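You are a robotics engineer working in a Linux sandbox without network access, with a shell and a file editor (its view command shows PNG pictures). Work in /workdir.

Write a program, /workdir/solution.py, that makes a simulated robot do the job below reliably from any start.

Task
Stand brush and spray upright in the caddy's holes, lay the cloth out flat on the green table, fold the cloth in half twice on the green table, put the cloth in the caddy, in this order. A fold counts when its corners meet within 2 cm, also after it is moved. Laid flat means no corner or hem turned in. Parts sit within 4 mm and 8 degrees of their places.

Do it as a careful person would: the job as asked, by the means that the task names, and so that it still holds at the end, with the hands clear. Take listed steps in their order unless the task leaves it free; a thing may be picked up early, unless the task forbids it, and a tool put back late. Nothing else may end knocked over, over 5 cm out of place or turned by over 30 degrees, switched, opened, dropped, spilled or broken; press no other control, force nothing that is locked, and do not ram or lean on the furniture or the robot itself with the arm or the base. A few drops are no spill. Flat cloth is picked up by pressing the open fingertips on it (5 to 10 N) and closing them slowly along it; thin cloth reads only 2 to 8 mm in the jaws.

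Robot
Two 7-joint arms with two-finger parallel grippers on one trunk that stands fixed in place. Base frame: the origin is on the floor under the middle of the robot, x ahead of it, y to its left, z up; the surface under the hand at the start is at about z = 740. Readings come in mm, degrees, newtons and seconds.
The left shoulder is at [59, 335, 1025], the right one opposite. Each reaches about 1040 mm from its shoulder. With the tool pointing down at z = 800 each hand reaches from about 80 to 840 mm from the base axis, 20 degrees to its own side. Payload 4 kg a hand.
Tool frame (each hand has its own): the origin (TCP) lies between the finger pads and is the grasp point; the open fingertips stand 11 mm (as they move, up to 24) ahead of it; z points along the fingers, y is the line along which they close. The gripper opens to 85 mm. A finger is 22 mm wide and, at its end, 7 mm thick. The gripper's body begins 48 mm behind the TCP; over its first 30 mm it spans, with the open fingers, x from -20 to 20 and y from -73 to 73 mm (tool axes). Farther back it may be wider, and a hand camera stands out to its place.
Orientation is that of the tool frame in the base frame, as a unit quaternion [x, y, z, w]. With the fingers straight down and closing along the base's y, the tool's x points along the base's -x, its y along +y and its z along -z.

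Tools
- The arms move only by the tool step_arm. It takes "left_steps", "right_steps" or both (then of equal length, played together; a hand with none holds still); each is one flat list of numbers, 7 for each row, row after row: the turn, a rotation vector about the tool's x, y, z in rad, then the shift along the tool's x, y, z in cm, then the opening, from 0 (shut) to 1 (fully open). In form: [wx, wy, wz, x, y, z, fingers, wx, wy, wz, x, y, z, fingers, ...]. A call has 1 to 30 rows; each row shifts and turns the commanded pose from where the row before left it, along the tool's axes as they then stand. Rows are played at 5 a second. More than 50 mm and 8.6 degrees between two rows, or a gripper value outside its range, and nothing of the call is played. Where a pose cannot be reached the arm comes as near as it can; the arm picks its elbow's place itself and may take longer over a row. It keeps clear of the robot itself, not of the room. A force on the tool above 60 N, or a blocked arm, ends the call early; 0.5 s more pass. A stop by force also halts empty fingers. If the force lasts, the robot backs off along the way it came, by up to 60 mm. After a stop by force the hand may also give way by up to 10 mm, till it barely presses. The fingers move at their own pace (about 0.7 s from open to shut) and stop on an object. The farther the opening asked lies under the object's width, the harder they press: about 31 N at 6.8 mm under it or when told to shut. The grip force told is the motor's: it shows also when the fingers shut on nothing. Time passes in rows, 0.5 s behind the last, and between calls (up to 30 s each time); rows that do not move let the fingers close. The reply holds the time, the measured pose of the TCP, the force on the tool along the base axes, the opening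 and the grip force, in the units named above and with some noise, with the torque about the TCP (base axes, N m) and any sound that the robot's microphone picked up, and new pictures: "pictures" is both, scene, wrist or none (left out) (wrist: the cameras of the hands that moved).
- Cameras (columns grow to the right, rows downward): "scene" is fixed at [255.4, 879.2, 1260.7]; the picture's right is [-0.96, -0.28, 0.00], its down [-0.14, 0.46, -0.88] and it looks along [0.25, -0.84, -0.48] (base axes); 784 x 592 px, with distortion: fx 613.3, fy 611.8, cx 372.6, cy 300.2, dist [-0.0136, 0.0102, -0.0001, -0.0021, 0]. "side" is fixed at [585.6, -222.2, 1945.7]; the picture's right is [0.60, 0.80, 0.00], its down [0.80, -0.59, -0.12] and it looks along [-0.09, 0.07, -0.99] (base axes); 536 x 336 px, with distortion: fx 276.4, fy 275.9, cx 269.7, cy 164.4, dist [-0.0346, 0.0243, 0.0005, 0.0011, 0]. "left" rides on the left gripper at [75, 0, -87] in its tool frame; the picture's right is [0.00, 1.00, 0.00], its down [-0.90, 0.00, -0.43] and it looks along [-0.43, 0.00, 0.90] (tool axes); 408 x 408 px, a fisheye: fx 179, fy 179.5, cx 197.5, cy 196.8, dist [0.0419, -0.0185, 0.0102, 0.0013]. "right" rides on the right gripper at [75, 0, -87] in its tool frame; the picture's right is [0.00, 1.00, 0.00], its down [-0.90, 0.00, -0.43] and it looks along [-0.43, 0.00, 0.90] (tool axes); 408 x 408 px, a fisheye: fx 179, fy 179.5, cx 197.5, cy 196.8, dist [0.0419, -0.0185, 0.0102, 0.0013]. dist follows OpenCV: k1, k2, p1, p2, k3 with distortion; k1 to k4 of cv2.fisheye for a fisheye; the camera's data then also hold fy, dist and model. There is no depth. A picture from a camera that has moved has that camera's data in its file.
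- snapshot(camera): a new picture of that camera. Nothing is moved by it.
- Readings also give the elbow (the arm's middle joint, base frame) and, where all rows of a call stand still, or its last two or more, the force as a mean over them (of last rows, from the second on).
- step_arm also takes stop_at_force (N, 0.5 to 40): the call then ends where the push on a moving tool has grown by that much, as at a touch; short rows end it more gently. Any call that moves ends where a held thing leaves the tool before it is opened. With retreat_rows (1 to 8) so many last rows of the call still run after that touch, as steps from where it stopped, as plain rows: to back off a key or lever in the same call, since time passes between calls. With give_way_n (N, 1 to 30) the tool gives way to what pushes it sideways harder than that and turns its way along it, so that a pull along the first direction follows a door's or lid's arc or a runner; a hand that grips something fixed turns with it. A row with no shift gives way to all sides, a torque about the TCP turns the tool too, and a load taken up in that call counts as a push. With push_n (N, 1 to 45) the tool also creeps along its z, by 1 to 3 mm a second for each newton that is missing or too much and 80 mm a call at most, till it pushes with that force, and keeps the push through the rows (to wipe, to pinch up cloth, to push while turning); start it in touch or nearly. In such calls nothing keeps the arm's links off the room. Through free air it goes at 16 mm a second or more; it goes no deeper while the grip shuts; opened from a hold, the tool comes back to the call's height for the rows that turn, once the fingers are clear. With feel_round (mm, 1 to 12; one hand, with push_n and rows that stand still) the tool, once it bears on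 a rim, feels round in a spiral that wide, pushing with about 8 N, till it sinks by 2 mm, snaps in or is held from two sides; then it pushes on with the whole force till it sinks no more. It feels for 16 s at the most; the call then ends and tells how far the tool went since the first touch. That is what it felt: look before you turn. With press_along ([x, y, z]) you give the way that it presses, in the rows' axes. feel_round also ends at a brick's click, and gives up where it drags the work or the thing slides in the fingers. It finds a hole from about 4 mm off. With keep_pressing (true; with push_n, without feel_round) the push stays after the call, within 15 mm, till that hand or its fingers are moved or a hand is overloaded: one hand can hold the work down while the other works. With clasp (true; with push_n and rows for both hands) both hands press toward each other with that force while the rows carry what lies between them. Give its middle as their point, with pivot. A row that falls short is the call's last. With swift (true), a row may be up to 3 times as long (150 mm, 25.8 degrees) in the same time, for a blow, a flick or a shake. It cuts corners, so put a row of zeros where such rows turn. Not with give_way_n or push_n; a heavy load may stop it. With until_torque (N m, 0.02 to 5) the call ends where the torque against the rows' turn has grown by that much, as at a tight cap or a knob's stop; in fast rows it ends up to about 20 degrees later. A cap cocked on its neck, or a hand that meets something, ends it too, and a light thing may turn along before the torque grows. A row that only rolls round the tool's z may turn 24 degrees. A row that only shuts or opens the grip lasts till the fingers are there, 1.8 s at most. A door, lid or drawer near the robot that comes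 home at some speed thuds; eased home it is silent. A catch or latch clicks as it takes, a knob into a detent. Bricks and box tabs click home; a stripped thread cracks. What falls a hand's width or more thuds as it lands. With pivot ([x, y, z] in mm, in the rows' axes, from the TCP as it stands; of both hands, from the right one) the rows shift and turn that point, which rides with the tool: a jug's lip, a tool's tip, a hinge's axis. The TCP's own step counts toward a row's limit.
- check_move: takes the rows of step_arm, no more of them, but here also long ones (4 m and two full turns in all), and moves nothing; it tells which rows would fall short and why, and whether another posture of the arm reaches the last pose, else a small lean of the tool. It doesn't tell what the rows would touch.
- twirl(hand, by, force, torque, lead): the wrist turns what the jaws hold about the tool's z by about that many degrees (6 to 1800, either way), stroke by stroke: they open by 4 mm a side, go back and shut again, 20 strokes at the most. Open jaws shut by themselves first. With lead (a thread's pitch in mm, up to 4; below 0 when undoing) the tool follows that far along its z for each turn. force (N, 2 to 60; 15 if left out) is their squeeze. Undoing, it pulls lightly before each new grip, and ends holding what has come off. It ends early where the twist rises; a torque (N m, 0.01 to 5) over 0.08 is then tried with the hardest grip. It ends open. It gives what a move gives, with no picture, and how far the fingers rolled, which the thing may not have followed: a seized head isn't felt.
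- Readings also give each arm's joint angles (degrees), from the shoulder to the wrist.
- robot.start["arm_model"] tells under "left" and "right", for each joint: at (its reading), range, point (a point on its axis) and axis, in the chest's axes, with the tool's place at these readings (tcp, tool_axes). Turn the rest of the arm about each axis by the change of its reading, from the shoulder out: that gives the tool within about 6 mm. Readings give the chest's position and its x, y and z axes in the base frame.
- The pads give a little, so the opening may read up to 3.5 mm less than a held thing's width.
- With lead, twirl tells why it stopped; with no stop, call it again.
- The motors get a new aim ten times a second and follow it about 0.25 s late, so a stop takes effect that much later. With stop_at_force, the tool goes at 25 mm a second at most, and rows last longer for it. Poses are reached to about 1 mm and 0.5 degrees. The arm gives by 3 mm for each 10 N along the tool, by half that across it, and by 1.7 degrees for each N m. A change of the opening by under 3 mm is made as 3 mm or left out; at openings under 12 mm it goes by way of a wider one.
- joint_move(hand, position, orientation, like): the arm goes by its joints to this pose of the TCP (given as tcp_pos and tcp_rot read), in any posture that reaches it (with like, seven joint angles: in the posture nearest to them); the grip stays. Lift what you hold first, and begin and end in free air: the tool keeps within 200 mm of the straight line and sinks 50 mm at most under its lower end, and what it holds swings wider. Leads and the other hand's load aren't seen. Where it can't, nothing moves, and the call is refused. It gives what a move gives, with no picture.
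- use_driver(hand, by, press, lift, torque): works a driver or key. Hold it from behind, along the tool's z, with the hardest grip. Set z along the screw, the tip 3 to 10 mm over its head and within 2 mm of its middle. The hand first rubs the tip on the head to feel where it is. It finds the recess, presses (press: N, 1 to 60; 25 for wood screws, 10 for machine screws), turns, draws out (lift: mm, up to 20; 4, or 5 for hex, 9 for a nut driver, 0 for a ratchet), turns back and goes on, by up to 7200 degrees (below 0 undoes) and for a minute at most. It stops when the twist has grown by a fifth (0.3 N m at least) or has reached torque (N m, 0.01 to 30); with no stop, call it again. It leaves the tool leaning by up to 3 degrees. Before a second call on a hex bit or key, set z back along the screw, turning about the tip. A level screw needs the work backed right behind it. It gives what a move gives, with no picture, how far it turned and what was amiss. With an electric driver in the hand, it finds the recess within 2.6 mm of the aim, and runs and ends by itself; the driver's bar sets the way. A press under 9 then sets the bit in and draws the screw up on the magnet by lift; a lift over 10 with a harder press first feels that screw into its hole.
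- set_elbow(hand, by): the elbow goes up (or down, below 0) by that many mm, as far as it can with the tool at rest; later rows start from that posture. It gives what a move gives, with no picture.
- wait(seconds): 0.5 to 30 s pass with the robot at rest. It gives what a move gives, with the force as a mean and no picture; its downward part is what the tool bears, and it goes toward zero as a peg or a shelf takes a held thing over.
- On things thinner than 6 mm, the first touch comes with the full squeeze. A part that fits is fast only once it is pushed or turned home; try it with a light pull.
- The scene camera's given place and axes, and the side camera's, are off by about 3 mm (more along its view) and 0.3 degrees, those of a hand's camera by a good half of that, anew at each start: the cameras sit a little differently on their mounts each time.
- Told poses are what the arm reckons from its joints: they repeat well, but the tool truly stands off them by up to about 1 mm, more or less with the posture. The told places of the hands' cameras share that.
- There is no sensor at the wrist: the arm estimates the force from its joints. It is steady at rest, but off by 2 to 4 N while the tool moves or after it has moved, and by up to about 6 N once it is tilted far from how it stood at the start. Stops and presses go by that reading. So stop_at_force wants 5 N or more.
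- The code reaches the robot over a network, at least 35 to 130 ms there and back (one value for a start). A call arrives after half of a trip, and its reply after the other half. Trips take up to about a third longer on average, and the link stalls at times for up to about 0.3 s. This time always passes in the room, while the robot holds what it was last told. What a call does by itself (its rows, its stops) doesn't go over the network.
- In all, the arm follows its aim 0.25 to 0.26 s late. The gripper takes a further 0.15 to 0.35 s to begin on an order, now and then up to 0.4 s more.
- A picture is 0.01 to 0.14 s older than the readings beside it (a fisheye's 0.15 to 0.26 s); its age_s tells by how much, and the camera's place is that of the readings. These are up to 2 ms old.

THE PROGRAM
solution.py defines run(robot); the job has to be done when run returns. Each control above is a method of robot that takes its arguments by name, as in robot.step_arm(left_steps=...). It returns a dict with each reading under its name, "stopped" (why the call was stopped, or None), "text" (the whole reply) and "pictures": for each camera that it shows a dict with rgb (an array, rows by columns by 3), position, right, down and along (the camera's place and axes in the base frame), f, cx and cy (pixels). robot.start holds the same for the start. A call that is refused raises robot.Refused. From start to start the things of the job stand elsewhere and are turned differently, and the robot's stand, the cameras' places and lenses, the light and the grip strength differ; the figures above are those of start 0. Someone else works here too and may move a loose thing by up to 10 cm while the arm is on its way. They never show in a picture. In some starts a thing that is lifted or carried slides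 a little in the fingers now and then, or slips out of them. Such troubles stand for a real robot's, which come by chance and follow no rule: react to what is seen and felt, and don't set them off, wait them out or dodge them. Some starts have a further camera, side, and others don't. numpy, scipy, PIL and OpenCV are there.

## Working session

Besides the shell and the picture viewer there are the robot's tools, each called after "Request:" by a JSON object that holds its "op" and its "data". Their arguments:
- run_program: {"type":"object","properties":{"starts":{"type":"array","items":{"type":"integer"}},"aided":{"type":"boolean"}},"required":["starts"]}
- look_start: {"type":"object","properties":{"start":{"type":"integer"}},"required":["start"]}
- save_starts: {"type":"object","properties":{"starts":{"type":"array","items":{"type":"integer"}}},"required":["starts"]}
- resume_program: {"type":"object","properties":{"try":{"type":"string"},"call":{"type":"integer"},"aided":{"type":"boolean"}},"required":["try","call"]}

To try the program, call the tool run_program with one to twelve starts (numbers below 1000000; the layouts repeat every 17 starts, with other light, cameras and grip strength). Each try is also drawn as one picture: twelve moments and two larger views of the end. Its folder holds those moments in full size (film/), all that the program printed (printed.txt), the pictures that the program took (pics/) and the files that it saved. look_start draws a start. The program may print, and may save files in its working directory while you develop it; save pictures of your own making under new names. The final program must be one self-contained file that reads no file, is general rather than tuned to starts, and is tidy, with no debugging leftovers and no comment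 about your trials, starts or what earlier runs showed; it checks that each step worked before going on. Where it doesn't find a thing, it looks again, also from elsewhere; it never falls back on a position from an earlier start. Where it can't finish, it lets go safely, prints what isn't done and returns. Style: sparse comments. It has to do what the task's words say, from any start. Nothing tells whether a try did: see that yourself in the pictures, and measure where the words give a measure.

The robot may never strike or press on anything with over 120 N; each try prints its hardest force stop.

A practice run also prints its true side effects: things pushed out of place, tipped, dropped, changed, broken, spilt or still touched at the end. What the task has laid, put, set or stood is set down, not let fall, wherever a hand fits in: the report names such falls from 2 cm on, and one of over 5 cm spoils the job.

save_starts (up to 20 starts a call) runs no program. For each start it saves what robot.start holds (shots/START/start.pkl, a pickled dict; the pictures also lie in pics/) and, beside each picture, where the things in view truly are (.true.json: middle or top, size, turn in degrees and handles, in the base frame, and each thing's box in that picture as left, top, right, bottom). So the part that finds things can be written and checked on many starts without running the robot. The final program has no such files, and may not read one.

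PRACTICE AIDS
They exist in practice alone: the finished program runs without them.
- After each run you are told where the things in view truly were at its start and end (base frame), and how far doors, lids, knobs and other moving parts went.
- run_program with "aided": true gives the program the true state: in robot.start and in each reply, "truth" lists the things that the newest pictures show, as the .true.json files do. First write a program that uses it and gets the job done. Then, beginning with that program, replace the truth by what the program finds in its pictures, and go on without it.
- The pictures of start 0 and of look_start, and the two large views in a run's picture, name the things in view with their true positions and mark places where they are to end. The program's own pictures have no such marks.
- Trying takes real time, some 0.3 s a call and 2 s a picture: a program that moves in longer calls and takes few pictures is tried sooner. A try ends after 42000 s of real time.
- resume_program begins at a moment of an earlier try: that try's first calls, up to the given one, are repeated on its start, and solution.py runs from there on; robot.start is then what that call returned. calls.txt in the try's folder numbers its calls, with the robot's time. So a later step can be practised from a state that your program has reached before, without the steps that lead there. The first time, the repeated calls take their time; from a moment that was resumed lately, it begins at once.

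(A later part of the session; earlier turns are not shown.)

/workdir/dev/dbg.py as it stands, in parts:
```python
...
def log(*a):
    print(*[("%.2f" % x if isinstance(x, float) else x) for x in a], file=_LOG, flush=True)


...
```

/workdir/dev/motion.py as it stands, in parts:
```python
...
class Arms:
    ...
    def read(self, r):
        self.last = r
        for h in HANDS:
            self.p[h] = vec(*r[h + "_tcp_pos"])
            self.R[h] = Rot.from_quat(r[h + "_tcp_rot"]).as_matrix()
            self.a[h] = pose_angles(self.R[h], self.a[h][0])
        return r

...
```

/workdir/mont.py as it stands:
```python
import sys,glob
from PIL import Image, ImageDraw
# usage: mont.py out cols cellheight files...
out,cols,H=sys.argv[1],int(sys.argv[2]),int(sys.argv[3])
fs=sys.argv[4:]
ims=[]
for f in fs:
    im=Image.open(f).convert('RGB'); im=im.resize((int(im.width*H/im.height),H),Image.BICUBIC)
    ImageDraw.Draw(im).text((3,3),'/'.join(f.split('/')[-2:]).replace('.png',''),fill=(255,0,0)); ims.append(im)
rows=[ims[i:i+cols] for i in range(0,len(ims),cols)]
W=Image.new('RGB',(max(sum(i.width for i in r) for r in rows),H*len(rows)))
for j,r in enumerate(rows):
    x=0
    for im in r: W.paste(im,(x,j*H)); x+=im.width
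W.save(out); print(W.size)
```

View /tmp/m.png

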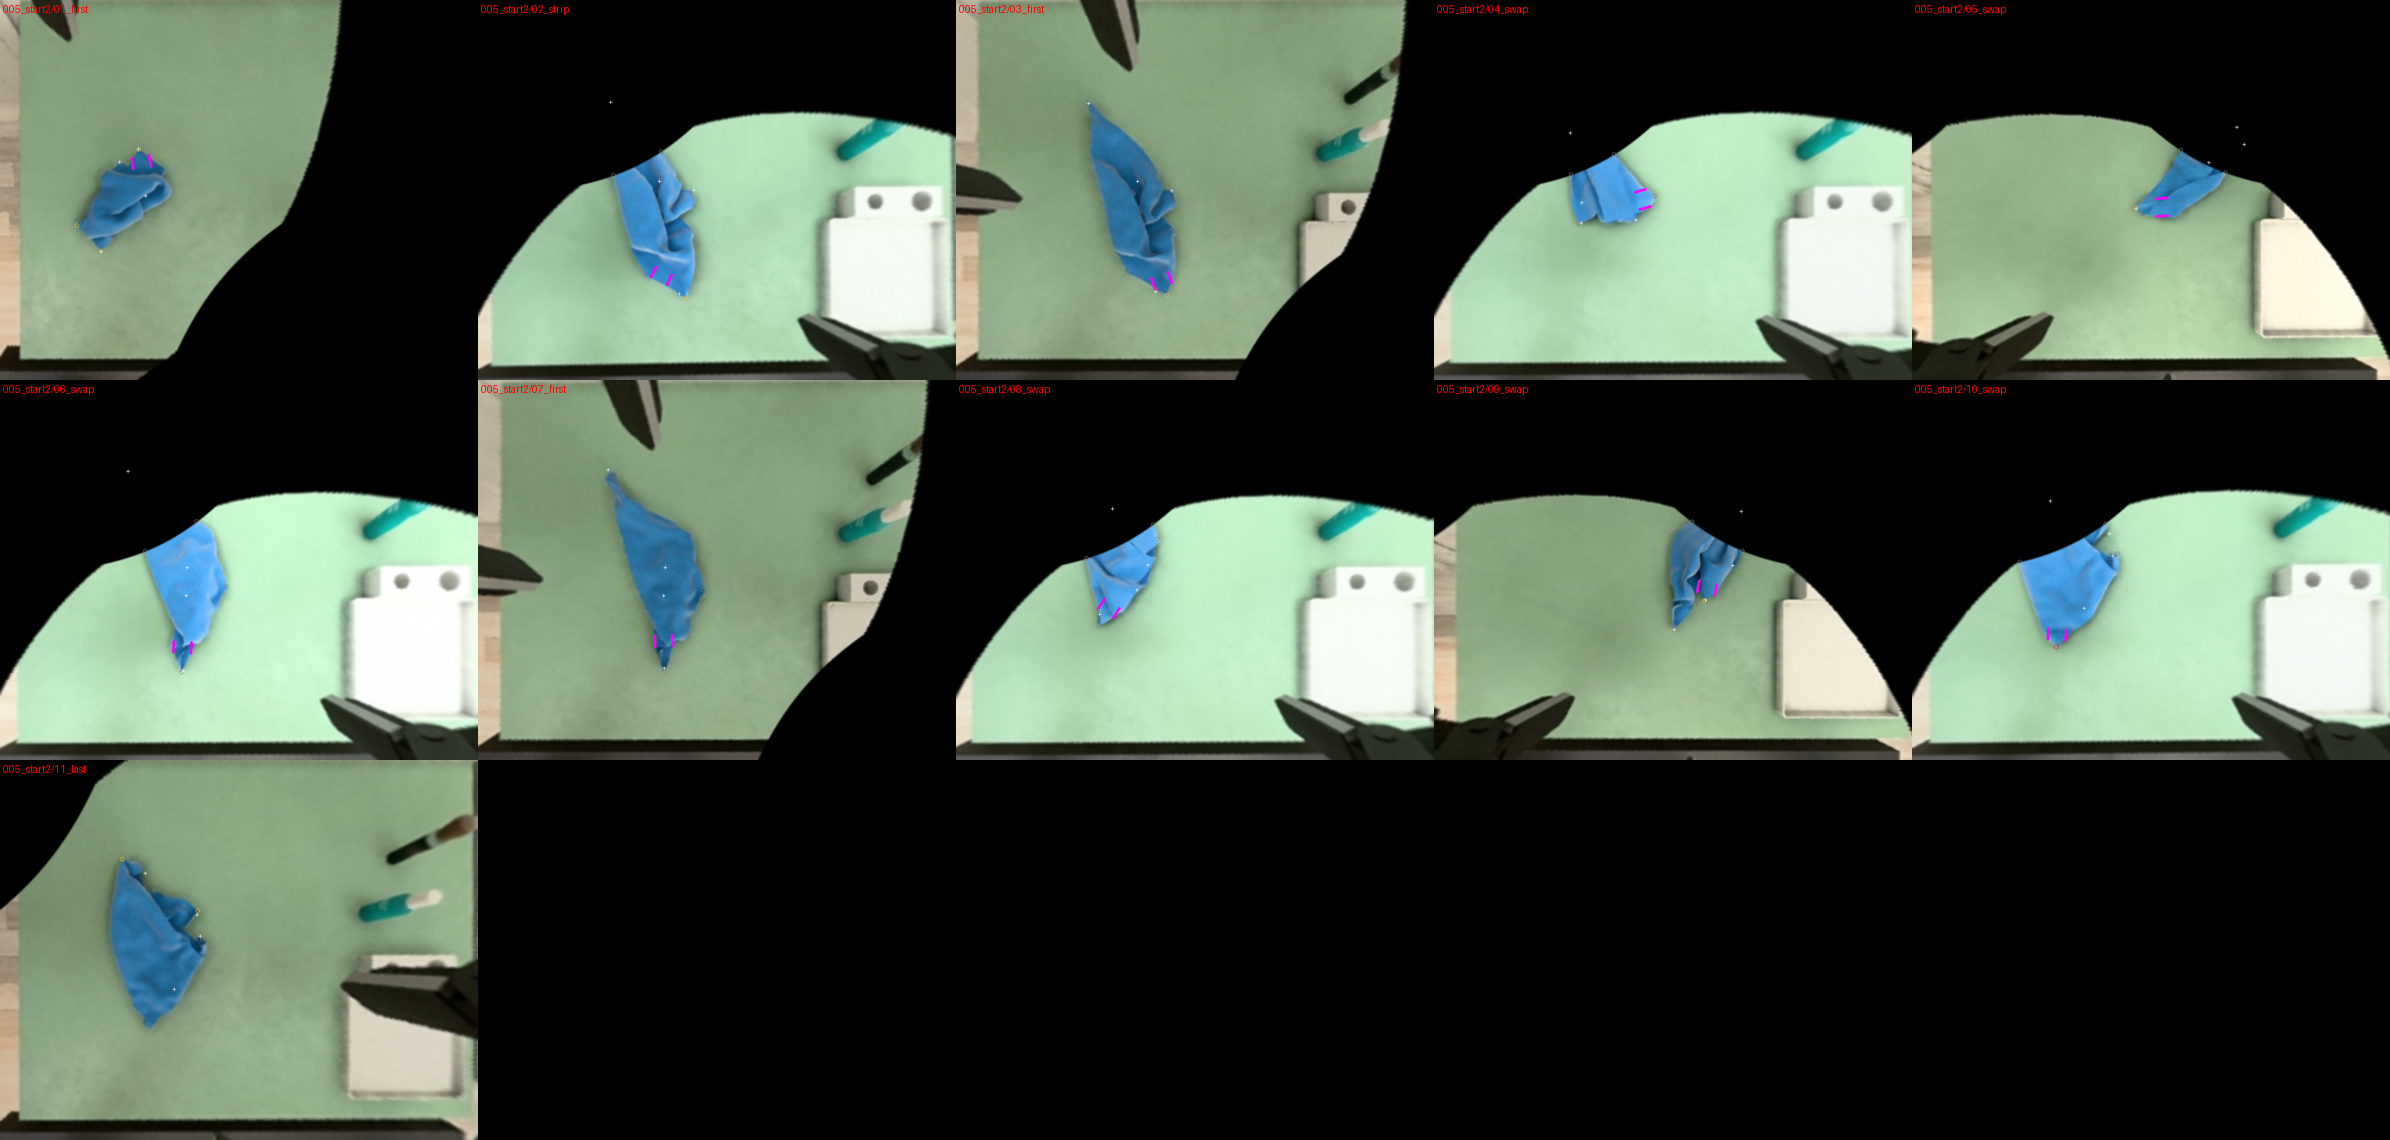

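```bash
cd /workdir; cut -c1-250 runs/005_start7/log.txt | grep -v "area" | sed -n 10,50p; python3 - <<'E'
import glob,re
for f in sorted(glob.glob('runs/005_*/log.txt')):
    L=open(f).read().split('\n')
    out=[]
    for i,l in enumerate(L):
        if l.startswith('=='): tag=l.split()[2]
        if 'push_n' in l:
            a=re.findall(r'\[[\d.\-]+, [\d.\-]+, ([\d.]+)\] F\[.*?\] w([\d.]+) g([\d.]+)',l)
            b=re.findall(r'w([\d.]+) g([\d.]+)',L[i+1])
            out.append(f"{tag[:3]} z{a[0][0]} w{a[0][1]}>{b[0][0]}")
    print(f.split('/')[1],' | '.join(out))
E
```

```text
   strip length 410
== 02 strip call=10 t=25.5 real=241 true [[731, 181, 760], [502, 4, 741], [348, -21, 746], [503, 121, 741]] top 768.0 open 0.39
  #11 t=27.6  | r [412.2, -34.4, 834.7] F[0.4, 1.8, 1.6] w27.5 g0.0 j[10, 45, -49, 100, 41, 54, -8]
  #12 t=28.8  | r [412.6, -34.6, 767.9] F[1.7, -0.1, 1.6] w27.5 g0.1 j[13, 51, -43, 102, 48, 46, -13]
  #13 t=32.8 {'push_n': 7} | r [413.5, -34.1, 766.0] F[-1.8, 0.2, 6.6] w6.4 g0.6 j[13, 51, -43, 103, 48, 45, -13]
  #14 t=34.2  | r [412.6, -35.0, 765.9] F[-0.3, -0.4, 4.0] w0.0 g33.3 j[13, 52, -43, 102, 48, 46, -12]
  #15 t=36.2  | l [710.4, 170.7, 835.4] F[-1.1, -1.1, 1.1] w28.5 g0.0 j[15, 61, 5, 45, -5, 74, -38] | r [412.1, -34.7, 825.0] F[-0.1, 0.6, 0.1] w28.0 g0.0 j[10, 46, -48, 100, 42, 53, -8]
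  #16 t=39.6  | l [426.2, -77.1, 1033.1] F[-1.0, -1.1, 1.7] w85.1 g0.0 j[53, 34, 10, 62, -6, 84, -94] | r [409.9, -327.4, 1031.5] F[-1.6, 0.9, -1.1] w28.0 g0.0 j[-57, 35, -93, 100, 35, 83, 79]
  #18 t=40.8  | l [444.8, -5.1, 1083.4] F[-0.6, -0.2, 0.8] w85.1 g0.0 j[46, 28, 11, 63, -5, 89, -87]
== 03 first call=19 t=40.8 real=347 true [[732, 179, 749], [502, 3, 741], [347, -21, 746], [503, 121, 741]] top 768.0 open 0.4
  #20 t=46.3  | r [375.8, -71.7, 870.4] F[0.8, 1.4, -0.4] w28.0 g0.0 j[25, 28, -20, 108, 13, 46, -13] right hand out of reach, approached as far as the arm can: row 12 (row 12: the arm would meet the other arm; short by 18.0 mm and 5.0 degrees)
  #21 t=47.1  | r [375.5, -70.2, 867.4] F[0.0, 0.7, 0.6] w28.0 g0.1 j[26, 28, -20, 108, 13, 45, -14] right hand out of reach, approached as far as the arm can: row 1 (row 1: the arm would meet the other arm; short by 26.0 mm and 4.0 degrees)
  #22 t=48.9 {'push_n': 7} | r [375.7, -70.2, 860.2] F[0.8, 1.0, 0.2] w8.0 g0.0 j[26, 29, -19, 109, 14, 44, -14]
  #23 t=50.3  | r [375.7, -69.9, 862.5] F[0.4, 0.2, 0.2] w0.0 g33.3 j[26, 29, -20, 109, 13, 45, -14]
  #24 t=52.4  | r [375.7, -70.4, 922.6] F[0.0, 1.1, 0.2] w28.0 g0.0 j[24, 23, -21, 104, 10, 55, -11]
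  #25 t=56.1  | l [423.3, -78.3, 1033.6] F[-2.4, -2.1, 1.1] w85.1 g0.1 j[53, 34, 10, 62, -5, 84, -94] | r [410.5, -329.3, 1029.5] F[0.4, 0.7, 1.0] w28.0 g0.1 j[-27, 9, -31, 101, 5, 71, 114]
  #27 t=58.1  | l [444.8, -7.7, 1082.6] F[-1.9, -1.6, 0.1] w85.1 g0.0 j[47, 28, 10, 64, -5, 89, -88]
== 04 first call=28 t=58.1 real=391 true [[732, 179, 749], [502, 3, 741], [347, -21, 746], [503, 121, 741]] top 768.0 open 0.4
  #29 t=62.2  | r [375.1, -71.7, 871.0] F[1.0, 0.9, -0.6] w28.0 g0.0 j[31, 27, -11, 109, 7, 45, -7] right hand out of reach, approached as far as the arm can: row 12 (row 12: the arm would meet the other arm; short by 17.0 mm and 4.0 degrees)
  #30 t=63.0  | r [375.3, -70.8, 870.1] F[0.5, 0.4, -0.5] w28.0 g0.1 j[31, 27, -11, 108, 7, 45, -7] right hand out of reach, approached as far as the arm can: row 1 (row 1: the arm would meet the other arm; short by 29.0 mm and 5.0 degrees)
  #31 t=65.6 {'push_n': 7} | r [375.0, -70.8, 855.7] F[-0.1, 1.6, 0.1] w8.0 g0.0 j[31, 28, -11, 110, 8, 43, -7]
  #32 t=67.0  | r [375.3, -70.8, 859.0] F[-0.7, 1.4, 0.3] w0.0 g33.3 j[31, 28, -11, 109, 7, 43, -7]
  #33 t=69.8  | r [375.2, -70.4, 918.0] F[-1.5, 0.5, -0.1] w28.0 g0.2 j[30, 22, -12, 105, 6, 54, -6]
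  #34 t=73.6  | l [424.2, -76.6, 1032.2] F[-3.6, 0.3, -1.4] w85.1 g0.1 j[53, 34, 9, 63, -5, 84, -94] | r [409.1, -329.6, 1031.4] F[0.8, 1.4, 1.3] w28.0 g0.1 j[-14, 8, -16, 101, 2, 71, 117]
  #36 t=75.7  | l [444.3, -6.9, 1084.1] F[-0.2, -0.9, -0.4] w85.1 g0.1 j[47, 28, 10, 63, -5, 89, -88]
== 05 last call=37 t=75.7 real=433 true [[732, 179, 749], [502, 3, 741], [347, -21, 746], [503, 121, 741]] top 768.0 open 0.4
TROUBLE the cloth does not lie flat
end real 432.56
005_start10 fir z767.4 w7.5>2.4 | swa z765.7 w7.2>2.4 | nei z765.9 w7.2>0.0 | fir z765.8 w6.3>2.1 | swa z765.9 w6.3>2.1 | swa z766.2 w4.5>2.7 | swa z766.7 w6.9>1.5 | fir z766.1 w6.3>2.4 | swa z765.8 w6.3>2.1 | swa z765.8 w6.9>2.4 | swa z766.1 w7.2>2.4
005_start13 fir z768.1 w6.0>2.8 | swa z767.0 w6.0>2.0 | swa z765.9 w6.4>2.0 | swa z765.8 w7.2>2.4 | fir z766.4 w6.8>1.2 | swa z768.0 w6.0>1.6 | swa z766.1 w6.8>2.4 | swa z766.1 w6.4>1.6 | fir z765.3 w6.8>0.0
005_start14 fir z767.6 w8.4>7.3 | swa z765.0 w5.3>2.0 | str z766.1 w5.6>2.5 | nei z765.7 w5.9>1.7 | fir z766.9 w5.6>4.5 | swa z767.1 w5.9>2.0 | swa z764.5 w4.8>1.1 | swa z765.7 w4.8>1.7 | fir z897.6 w5.9>0.0
005_start16 fir z766.2 w5.0>2.2 | swa z766.9 w4.7>1.4 | swa z765.6 w5.0>0.0 | fir z829.8 w7.2>0.0 | fir z882.0 w7.6>0.0
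005_start19 fir z767.9 w7.2>2.9 | swa z765.9 w5.1>2.1 | swa z766.6 w6.8>2.1 | swa z766.6 w5.5>1.5 | fir z767.2 w6.5>2.1 | swa z767.1 w6.1>0.0 | fir z766.9 w6.8>2.5 | swa z767.0 w5.1>0.0
005_start2 fir z767.9 w7.6>2.3 | str z765.7 w6.8>0.0 | fir z766.1 w6.5>1.9 | swa z767.6 w6.8>3.0 | swa z765.7 w7.2>3.0 | swa z766.9 w6.8>4.2 | fir z767.0 w10.6>4.6 | swa z767.6 w5.7>1.9 | swa z765.6 w7.2>1.9 | swa z766.7 w6.8>1.5
005_start21 fir z767.0 w7.6>2.4 | str z765.5 w6.0>1.6 | nei z765.7 w7.2>0.0 | fir z765.7 w6.8>0.0 | fir z766.2 w6.5>2.4 | swa z767.5 w6.5>1.9 | swa z766.3 w7.2>1.2 | swa z850.2 w7.6>0.0
005_start4 fir z766.6 w7.2>2.4 | str z765.8 w6.4>0.8 | swa z766.1 w6.8>0.0 | fir z836.5 w7.6>0.0 | fir z765.6 w4.8>3.6 | swa z769.3 w9.6>3.2 | swa z767.6 w6.0>5.2 | swa z766.2 w6.4>2.0
005_start5 fir z768.3 w6.0>2.4 | swa z766.7 w6.0>2.0 | swa z765.9 w5.6>2.0 | swa z767.2 w6.0>2.0 | fir z767.2 w5.6>1.2 | swa z766.8 w6.8>0.0 | fir z767.7 w5.6>2.0 | swa z768.0 w6.8>2.4
005_start6 fir z766.3 w4.8>2.9 | swa z767.4 w6.8>1.1 | swa z765.5 w7.7>1.1 | str z765.8 w6.4>2.4 | fir z766.6 w4.0>0.0 | fir z765.9 w5.5>2.9 | swa z765.8 w4.8>2.0 | swa z765.3 w4.4>2.4 | swa z765.9 w7.3>1.5
005_start7 fir z766.8 w5.1>2.4 | str z766.0 w6.4>0.0 | fir z860.2 w8.0>0.0 | fir z855.7 w8.0>0.0
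005_start8 fir z767.8 w5.2>0.3 | fir z767.1 w6.1>2.9 | swa z766.2 w5.2>2.9 | swa z767.3 w6.1>2.0 | swa z766.4 w4.9>2.3 | fir z765.8 w4.9>2.3 | swa z766.4 w6.7>1.7 | swa z766.1 w6.4>2.0 | swa z766.5 w1.7>1.2
```

View /workdir/runs/005_start2/film.png

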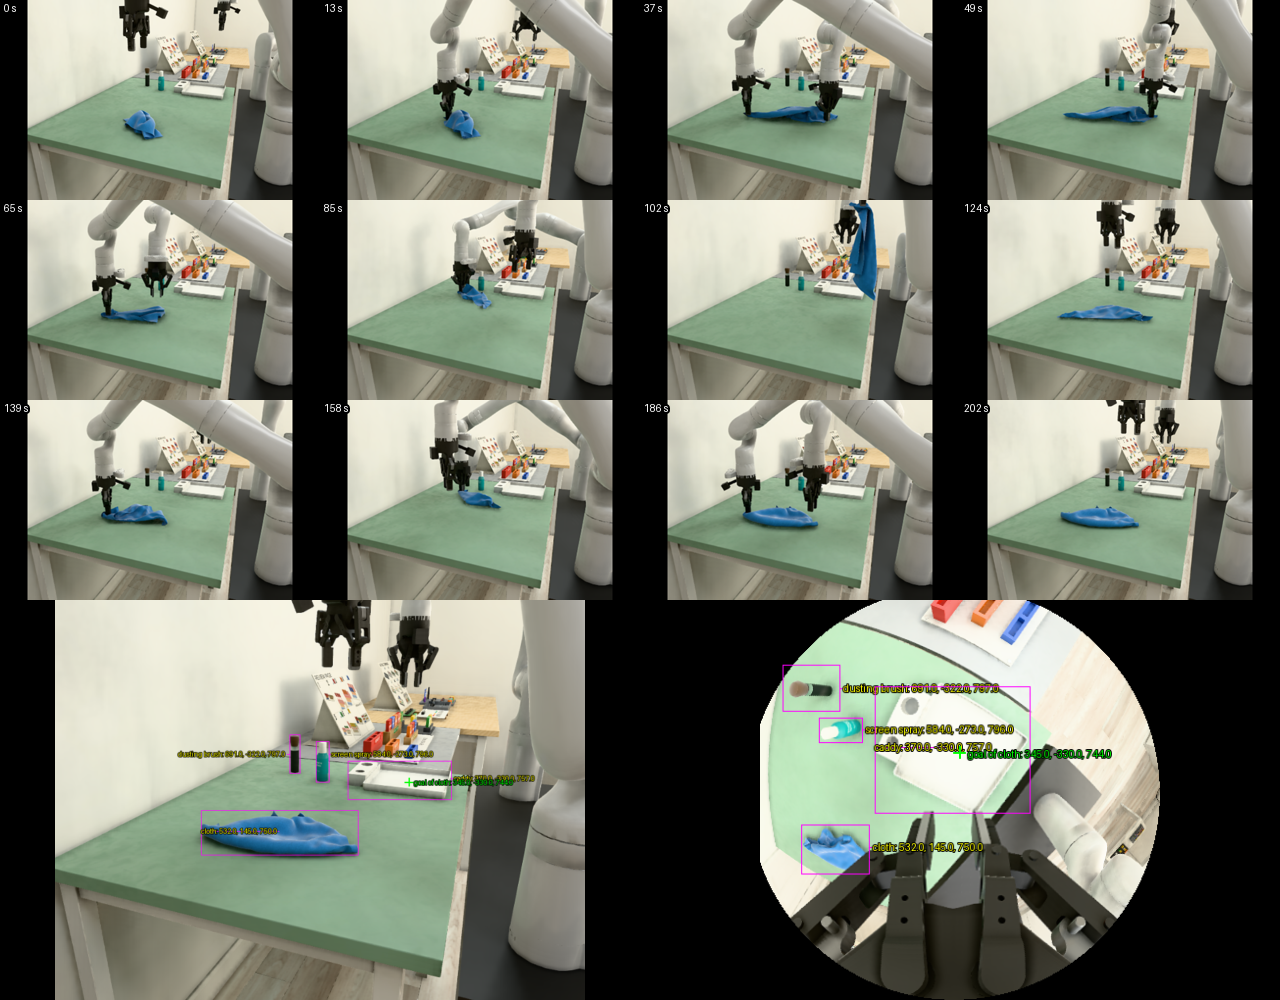

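```bash
cd /workdir; ls runs/005_start2 runs/005_start2/film runs/005_start2/pics runs/003_start0/pics| head -120; head -12 runs/005_start2/calls.txt | cut -c1-200; grep -h "strip length\|^== .* \(swap\|strip\|neigh\)" runs/005_start{5,8,10,13,19}/log.txt | cut -c1-150
```

```text
runs/003_start0/pics:
000_left.json
000_left.png
000_right.json
000_right.png
000_scene.json
000_scene.png
000_side.json
000_side.png
002_left.json
002_left.png
006_left.json
006_left.png
008_left.json
008_left.png
011_left.json
011_left.png
012_scene.json
012_scene.png
014_left.json
014_left.png
015_right.json
015_right.png
016_scene.json
016_scene.png
018_right.json
018_right.png
019_scene.json
019_scene.png
021_right.json
021_right.png
022_scene.json
022_scene.png

runs/005_start2:
01_first.png
02_strip.png
03_first.png
04_swap.png
05_swap.png
06_swap.png
07_first.png
08_swap.png
09_swap.png
10_swap.png
11_last.png
calls.txt
film
film.png
log.txt
pics
printed.txt
solution.py

runs/005_start2/film:
00_0s.png
01_13s.png
02_37s.png
03_49s.png
04_65s.png
05_85s.png
06_102s.png
07_124s.png
08_139s.png
09_158s.png
10_186s.png
11_202s.png

runs/005_start2/pics:
000_left.json
000_left.png
000_right.json
000_right.png
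000_scene.json
000_scene.png
000_side.json
000_side.png
002_left.json
002_left.png
013_right.json
013_right.png
023_left.json
023_left.png
033_right.json
033_right.png
046_left.json
046_left.png
058_right.json
058_right.png
068_left.json
068_left.png
078_right.json
078_right.png
089_left.json
089_left.png
100_right.json
100_right.png
110_left.json
110_left.png
112_left.json
112_left.png
1 4.0 s step_arm
2 4.0 s snapshot
3 6.8 s step_arm
4 8.7 s step_arm
5 11.1 s step_arm
6 12.7 s step_arm
7 17.2 s step_arm
8 22.0 s step_arm
9 24.9 s step_arm
10 25.0 s snapshot
11 27.6 s step_arm
12 28.7 s step_arm
   strip length 281
== 02 swap call=10 t=22.4 real=338 true [[427, 59, 741], [501, 125, 742], [621, 135, 786], [583, 17, 742]] top 786.0 open 0.34
   strip length 277
== 03 swap call=19 t=43.7 real=605 true [[644, -144, 745], [459, -56, 772], [385, -111, 741], [536, -103, 741]] top 775.0 open 0.34
   strip length 279
== 04 swap call=28 t=66.6 real=912 true [[390, 88, 742], [567, 74, 741], [639, 156, 753], [463, 116, 751]] top 788.0 open 0.29
   strip length 248
== 06 swap call=46 t=105.2 real=1204 true [[610, 144, 742], [486, 89, 771], [454, 153, 747], [444, 42, 741]] top 780.0 open 0.27
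   strip length 240
== 08 swap call=64 t=147.7 real=1608 true [[607, 130, 743], [504, 126, 743], [548, 101, 741], [485, 78, 741]] top 790.0 open 0.25
   strip length 178
   strip length 302
== 03 swap call=19 t=38.8 real=412 true [[683, 182, 763], [582, 86, 741], [434, 99, 741], [492, -10, 742]] top 774.0 open 0.27
   strip length 260
== 04 swap call=28 t=59.6 real=691 true [[475, 14, 747], [487, -77, 741], [568, -153, 756], [618, -218, 742]] top 791.0 open 0.25
   strip length 323
== 05 swap call=37 t=81.0 real=980 true [[666, 154, 744], [424, 69, 747], [350, 82, 744], [533, 98, 741]] top 782.0 open 0.33
   strip length 273
== 07 swap call=53 t=113.3 real=1243 true [[513, 97, 745], [668, 191, 753], [498, 49, 771], [456, 25, 741]] top 776.0 open 0.37
   strip length 295
== 08 swap call=62 t=133.8 real=1433 true [[516, -62, 762], [395, -79, 752], [454, -55, 750], [637, -162, 769]] top 778.0 open 0.3
   strip length 281
== 09 swap call=71 t=154.9 real=1704 true [[475, 118, 757], [596, 160, 760], [439, -12, 743], [434, 125, 752]] top 775.0 open 0.38
   strip length 341
== 02 swap call=10 t=24.2 real=305 true [[681, 183, 758], [477, -29, 741], [364, -4, 741], [457, 38, 757]] top 784.0 open 0.41
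   strip length 362
== 03 neighbour call=19 t=44.2 real=516 true [[313, -59, 741], [499, 13, 747], [640, -158, 760], [525, -92, 742]] top 768.0 open 0.41
   strip length 305
== 05 swap call=34 t=81.2 real=910 true [[635, -156, 751], [424, -133, 741], [447, 58, 749], [529, -51, 745]] top 780.0 open 0.34
   strip length 267
== 06 swap call=43 t=103.8 real=1119 true [[448, 103, 757], [648, 153, 754], [455, 72, 762], [516, 105, 742]] top 772.0 open 0.36
   strip length 283
== 07 swap call=52 t=125.7 real=1323 true [[384, -95, 752], [490, -20, 741], [677, -231, 751], [562, -74, 760]] top 775.0 open 0.32
   strip length 295
== 09 swap call=68 t=161.2 real=1695 true [[637, -158, 760], [478, -65, 772], [391, -43, 746], [496, -94, 744]] top 773.0 open 0.34
   strip length 334
== 10 swap call=77 t=181.5 real=1915 true [[356, 31, 750], [497, 17, 759], [641, 159, 761], [468, 147, 741]] top 790.0 open 0.37
   strip length 295
== 11 swap call=86 t=201.4 real=2091 true [[640, -160, 771], [496, -86, 741], [414, -6, 741], [475, -159, 753]] top 782.0 open 0.34
   strip length 233
== 02 swap call=10 t=21.9 real=341 true [[526, 31, 741], [623, 93, 741], [602, 162, 760], [559, -13, 746]] top 776.0 open 0.3
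   strip length 248
== 03 swap call=19 t=44.1 real=646 true [[566, -141, 743], [566, -28, 741], [537, -41, 741], [672, -179, 741]] top 782.0 open 0.3
   strip length 251
== 04 swap call=28 t=67.6 real=955 true [[548, 78, 741], [695, 160, 753], [508, 45, 741], [502, 105, 741]] top 774.0 open 0.31
   strip length 257
== 06 swap call=46 t=107.7 real=1209 true [[557, 73, 741], [545, 89, 742], [699, 124, 752], [651, 117, 741]] top 785.0 open 0.28
   strip length 279
== 07 swap call=55 t=130.3 real=1404 true [[609, -114, 760], [530, -56, 741], [520, 42, 759], [542, -114, 741]] top 787.0 open 0.27
   strip length 259
== 08 swap call=64 t=152.7 real=1687 true [[459, 82, 744], [602, 31, 741], [666, 153, 756], [548, 2, 741]] top 787.0 open 0.32
   strip length 296
== 02 swap call=10 t=22.9 real=264 true [[436, -30, 742], [461, 58, 741], [650, 235, 741], [566, 150, 741]] top 780.0 open 0.37
   strip length 290
== 03 swap call=19 t=44.7 real=528 true [[636, -156, 758], [446, -113, 741], [397, -66, 745], [440, -74, 759]] top 771.0 open 0.36
   strip length 320
== 04 swap call=28 t=66.2 real=797 true [[405, -38, 742], [549, 150, 753], [574, 221, 745], [440, 71, 743]] top 779.0 open 0.35
   strip length 278
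== 06 swap call=44 t=100.6 real=1065 true [[432, 137, 741], [622, 127, 751], [597, 61, 747], [411, 81, 744]] top 792.0 open 0.31
   strip length 305
== 08 swap call=60 t=139.3 real=1353 true [[415, 11, 758], [619, 117, 741], [592, 89, 741], [382, 65, 747]] top 774.0 open 0.32
```

```bash
cd /workdir; python3 - <<'E'
import glob,cv2,numpy as np
# frames where blue extends high
out=[]
for f in sorted(glob.glob('runs/00[45]_*/film/*.png')):
    im=cv2.imread(f).astype(np.float32); b,g,r=im[...,0],im[...,1],im[...,2]
    s=im.sum(-1)+30
    m=((b-g)/s>0.09)&((b-r)/s>0.2)&((g-r)/s>0.1)
    n,l,st,c=cv2.connectedComponentsWithStats(m.astype(np.uint8))
    if n<2: continue
    k=1+np.argmax(st[1:,4]); x,y,w,h,a=st[k]
    if h>1.1*w and h>90:
        cx,cy=x+w//2,y+h//2
        pad=cv2.copyMakeBorder(im.astype(np.uint8),200,200,200,200,cv2.BORDER_CONSTANT)
        crop=pad[cy+200-140:cy+200+140,cx+200-80:cx+200+80]
        crop=cv2.resize(crop,None,fx=1.5,fy=1.5,interpolation=cv2.INTER_CUBIC)
        cv2.putText(crop,f[5:].replace('/film','').replace('_start','s')[:-4],(2,12),0,0.4,(0,0,255))
        out.append(crop)
print(len(out))
out=out[:24]
while len(out)%8: out.append(out[0]*0)
cv2.imwrite('/tmp/m.png',np.vstack([np.hstack(out[i:i+8]) for i in range(0,len(out),8)]))
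E
```

```text
37
```

View /tmp/m.png

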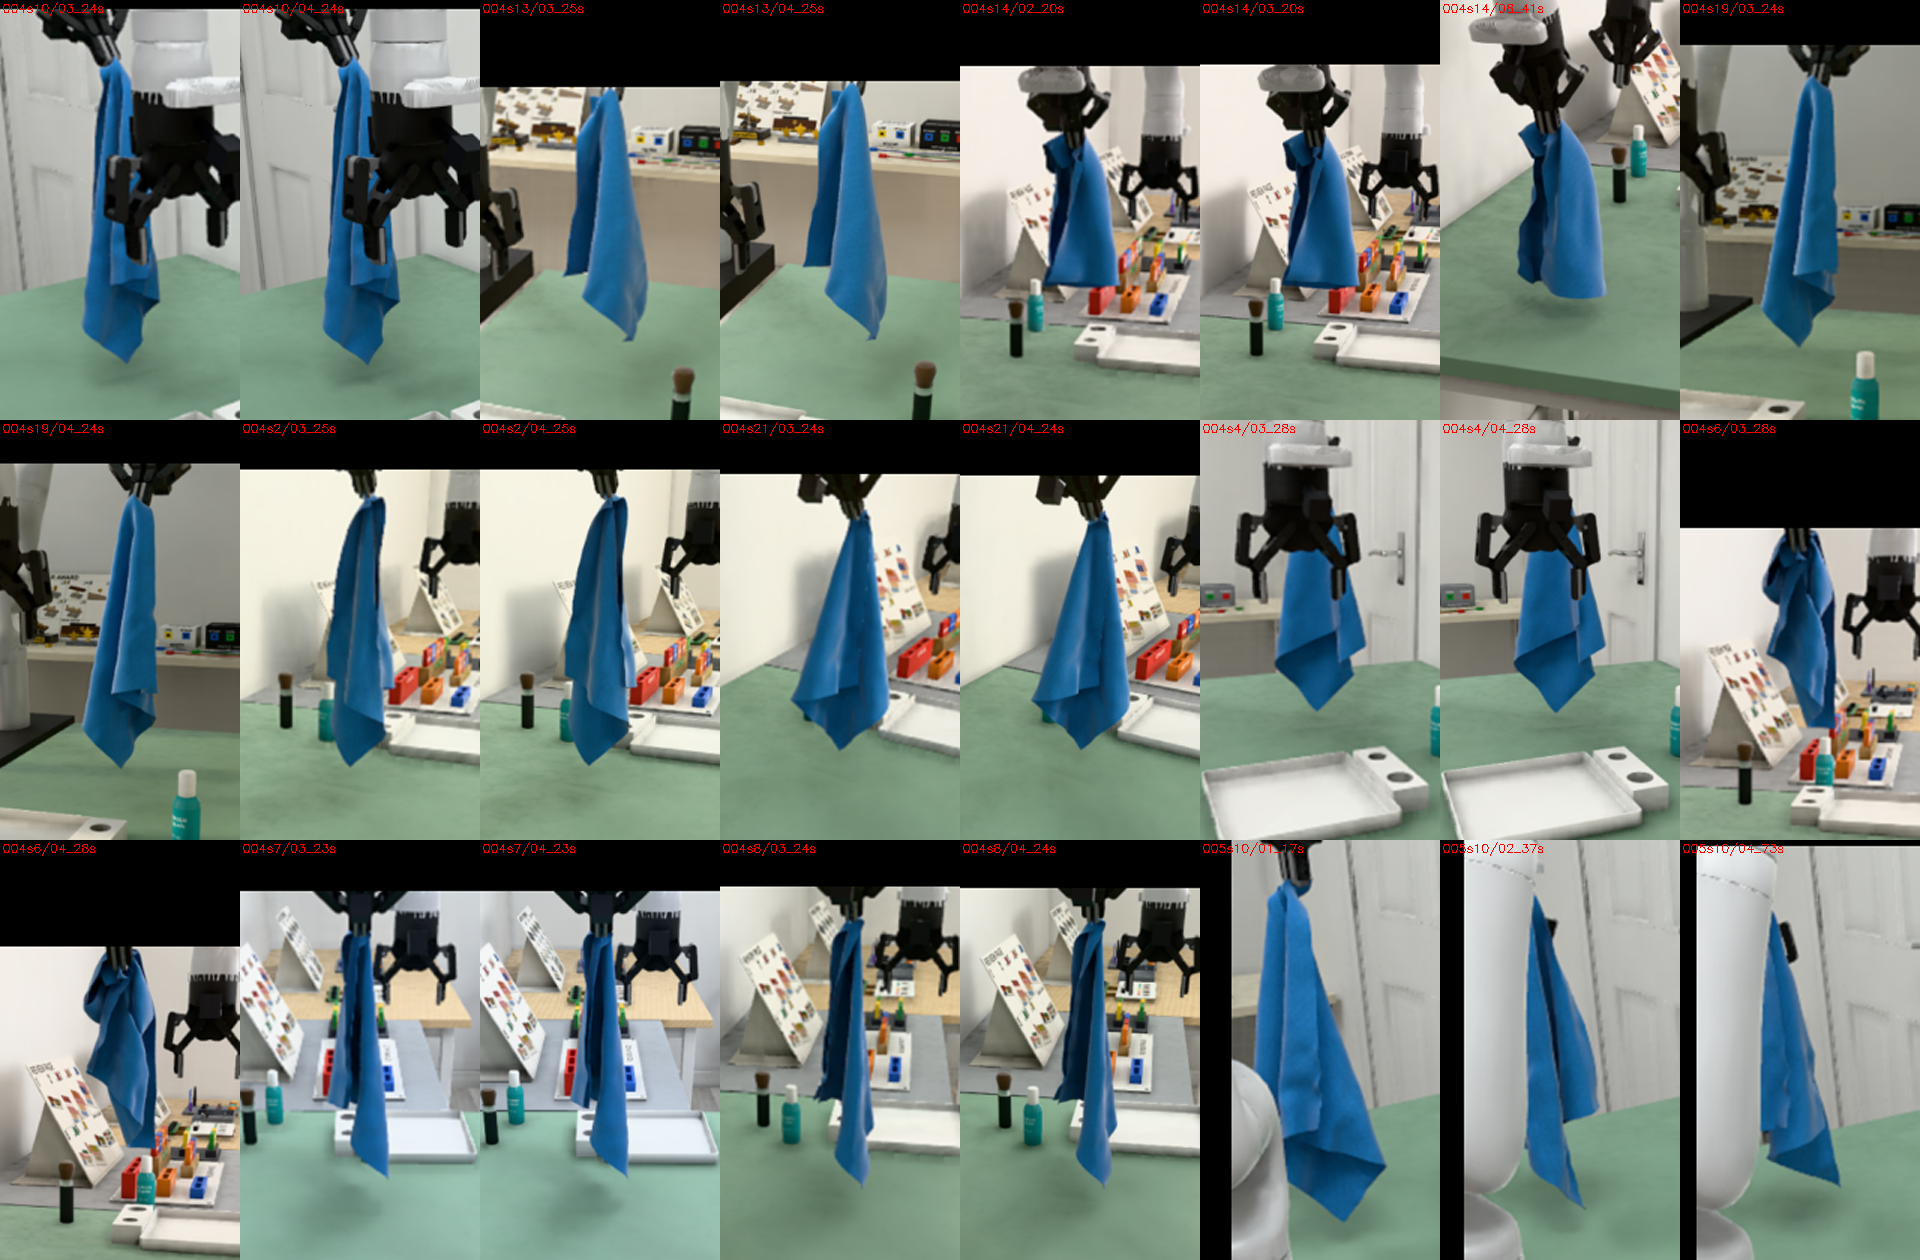

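```bash
cd /workdir; sed -n 1,110p dev/t3.py | grep -n "def pinch" -A14; for k in 10 13 19 2 21 4 7 8; do echo "## $k"; grep -h "push_n" runs/004_start$k/printed.txt runs/004_start$k/log.txt 2>/dev/null | cut -c1-140; done; python3 mont.py /tmp/m.png 4 500 runs/005_start10/03_*.png runs/005_start21/0[234]_*.png runs/005_start14/0[2345]_*.png
```

```text
60:def pinch(b, grips, W=30, tag=""):
61-    r = b.move({h: to(P(g, ZT + 70), y, W) for h, (g, y) in grips.items()}, {h: to(P(g, ZT + 29)) for h, (g, y) in grips.items()})
62-    r = b.move(*[{h: to(w=w) for h in grips} for w in (W, W, W)], push_n=7); brief(r, tag + " press")
63-    r = b.move(*[{h: to(w=w) for h in grips} for w in (W - 6, W - 12, W - 17, 0, 0, 0)], push_n=7); brief(r, tag + " pinch")
64-
65-
66-def run(robot):
67-    import os
68-    k = int(os.getcwd().split("start")[-1])
69-    b = Arms(robot)
70-    t0 = _time.time()
71-    t = T(robot.start, "cloth")
72-    tb = T(robot.start, "green table")["top"]
73-    box = (tb[0] - 345, tb[0] + 345, tb[1] - 440, tb[1] + 440)
74-    xw, yw = tb[0] - 345 + 270, tb[1] + 128
## 10
## 13
## 19
## 2
## 21
## 4
## 7
## 8
(2520, 1000)
```

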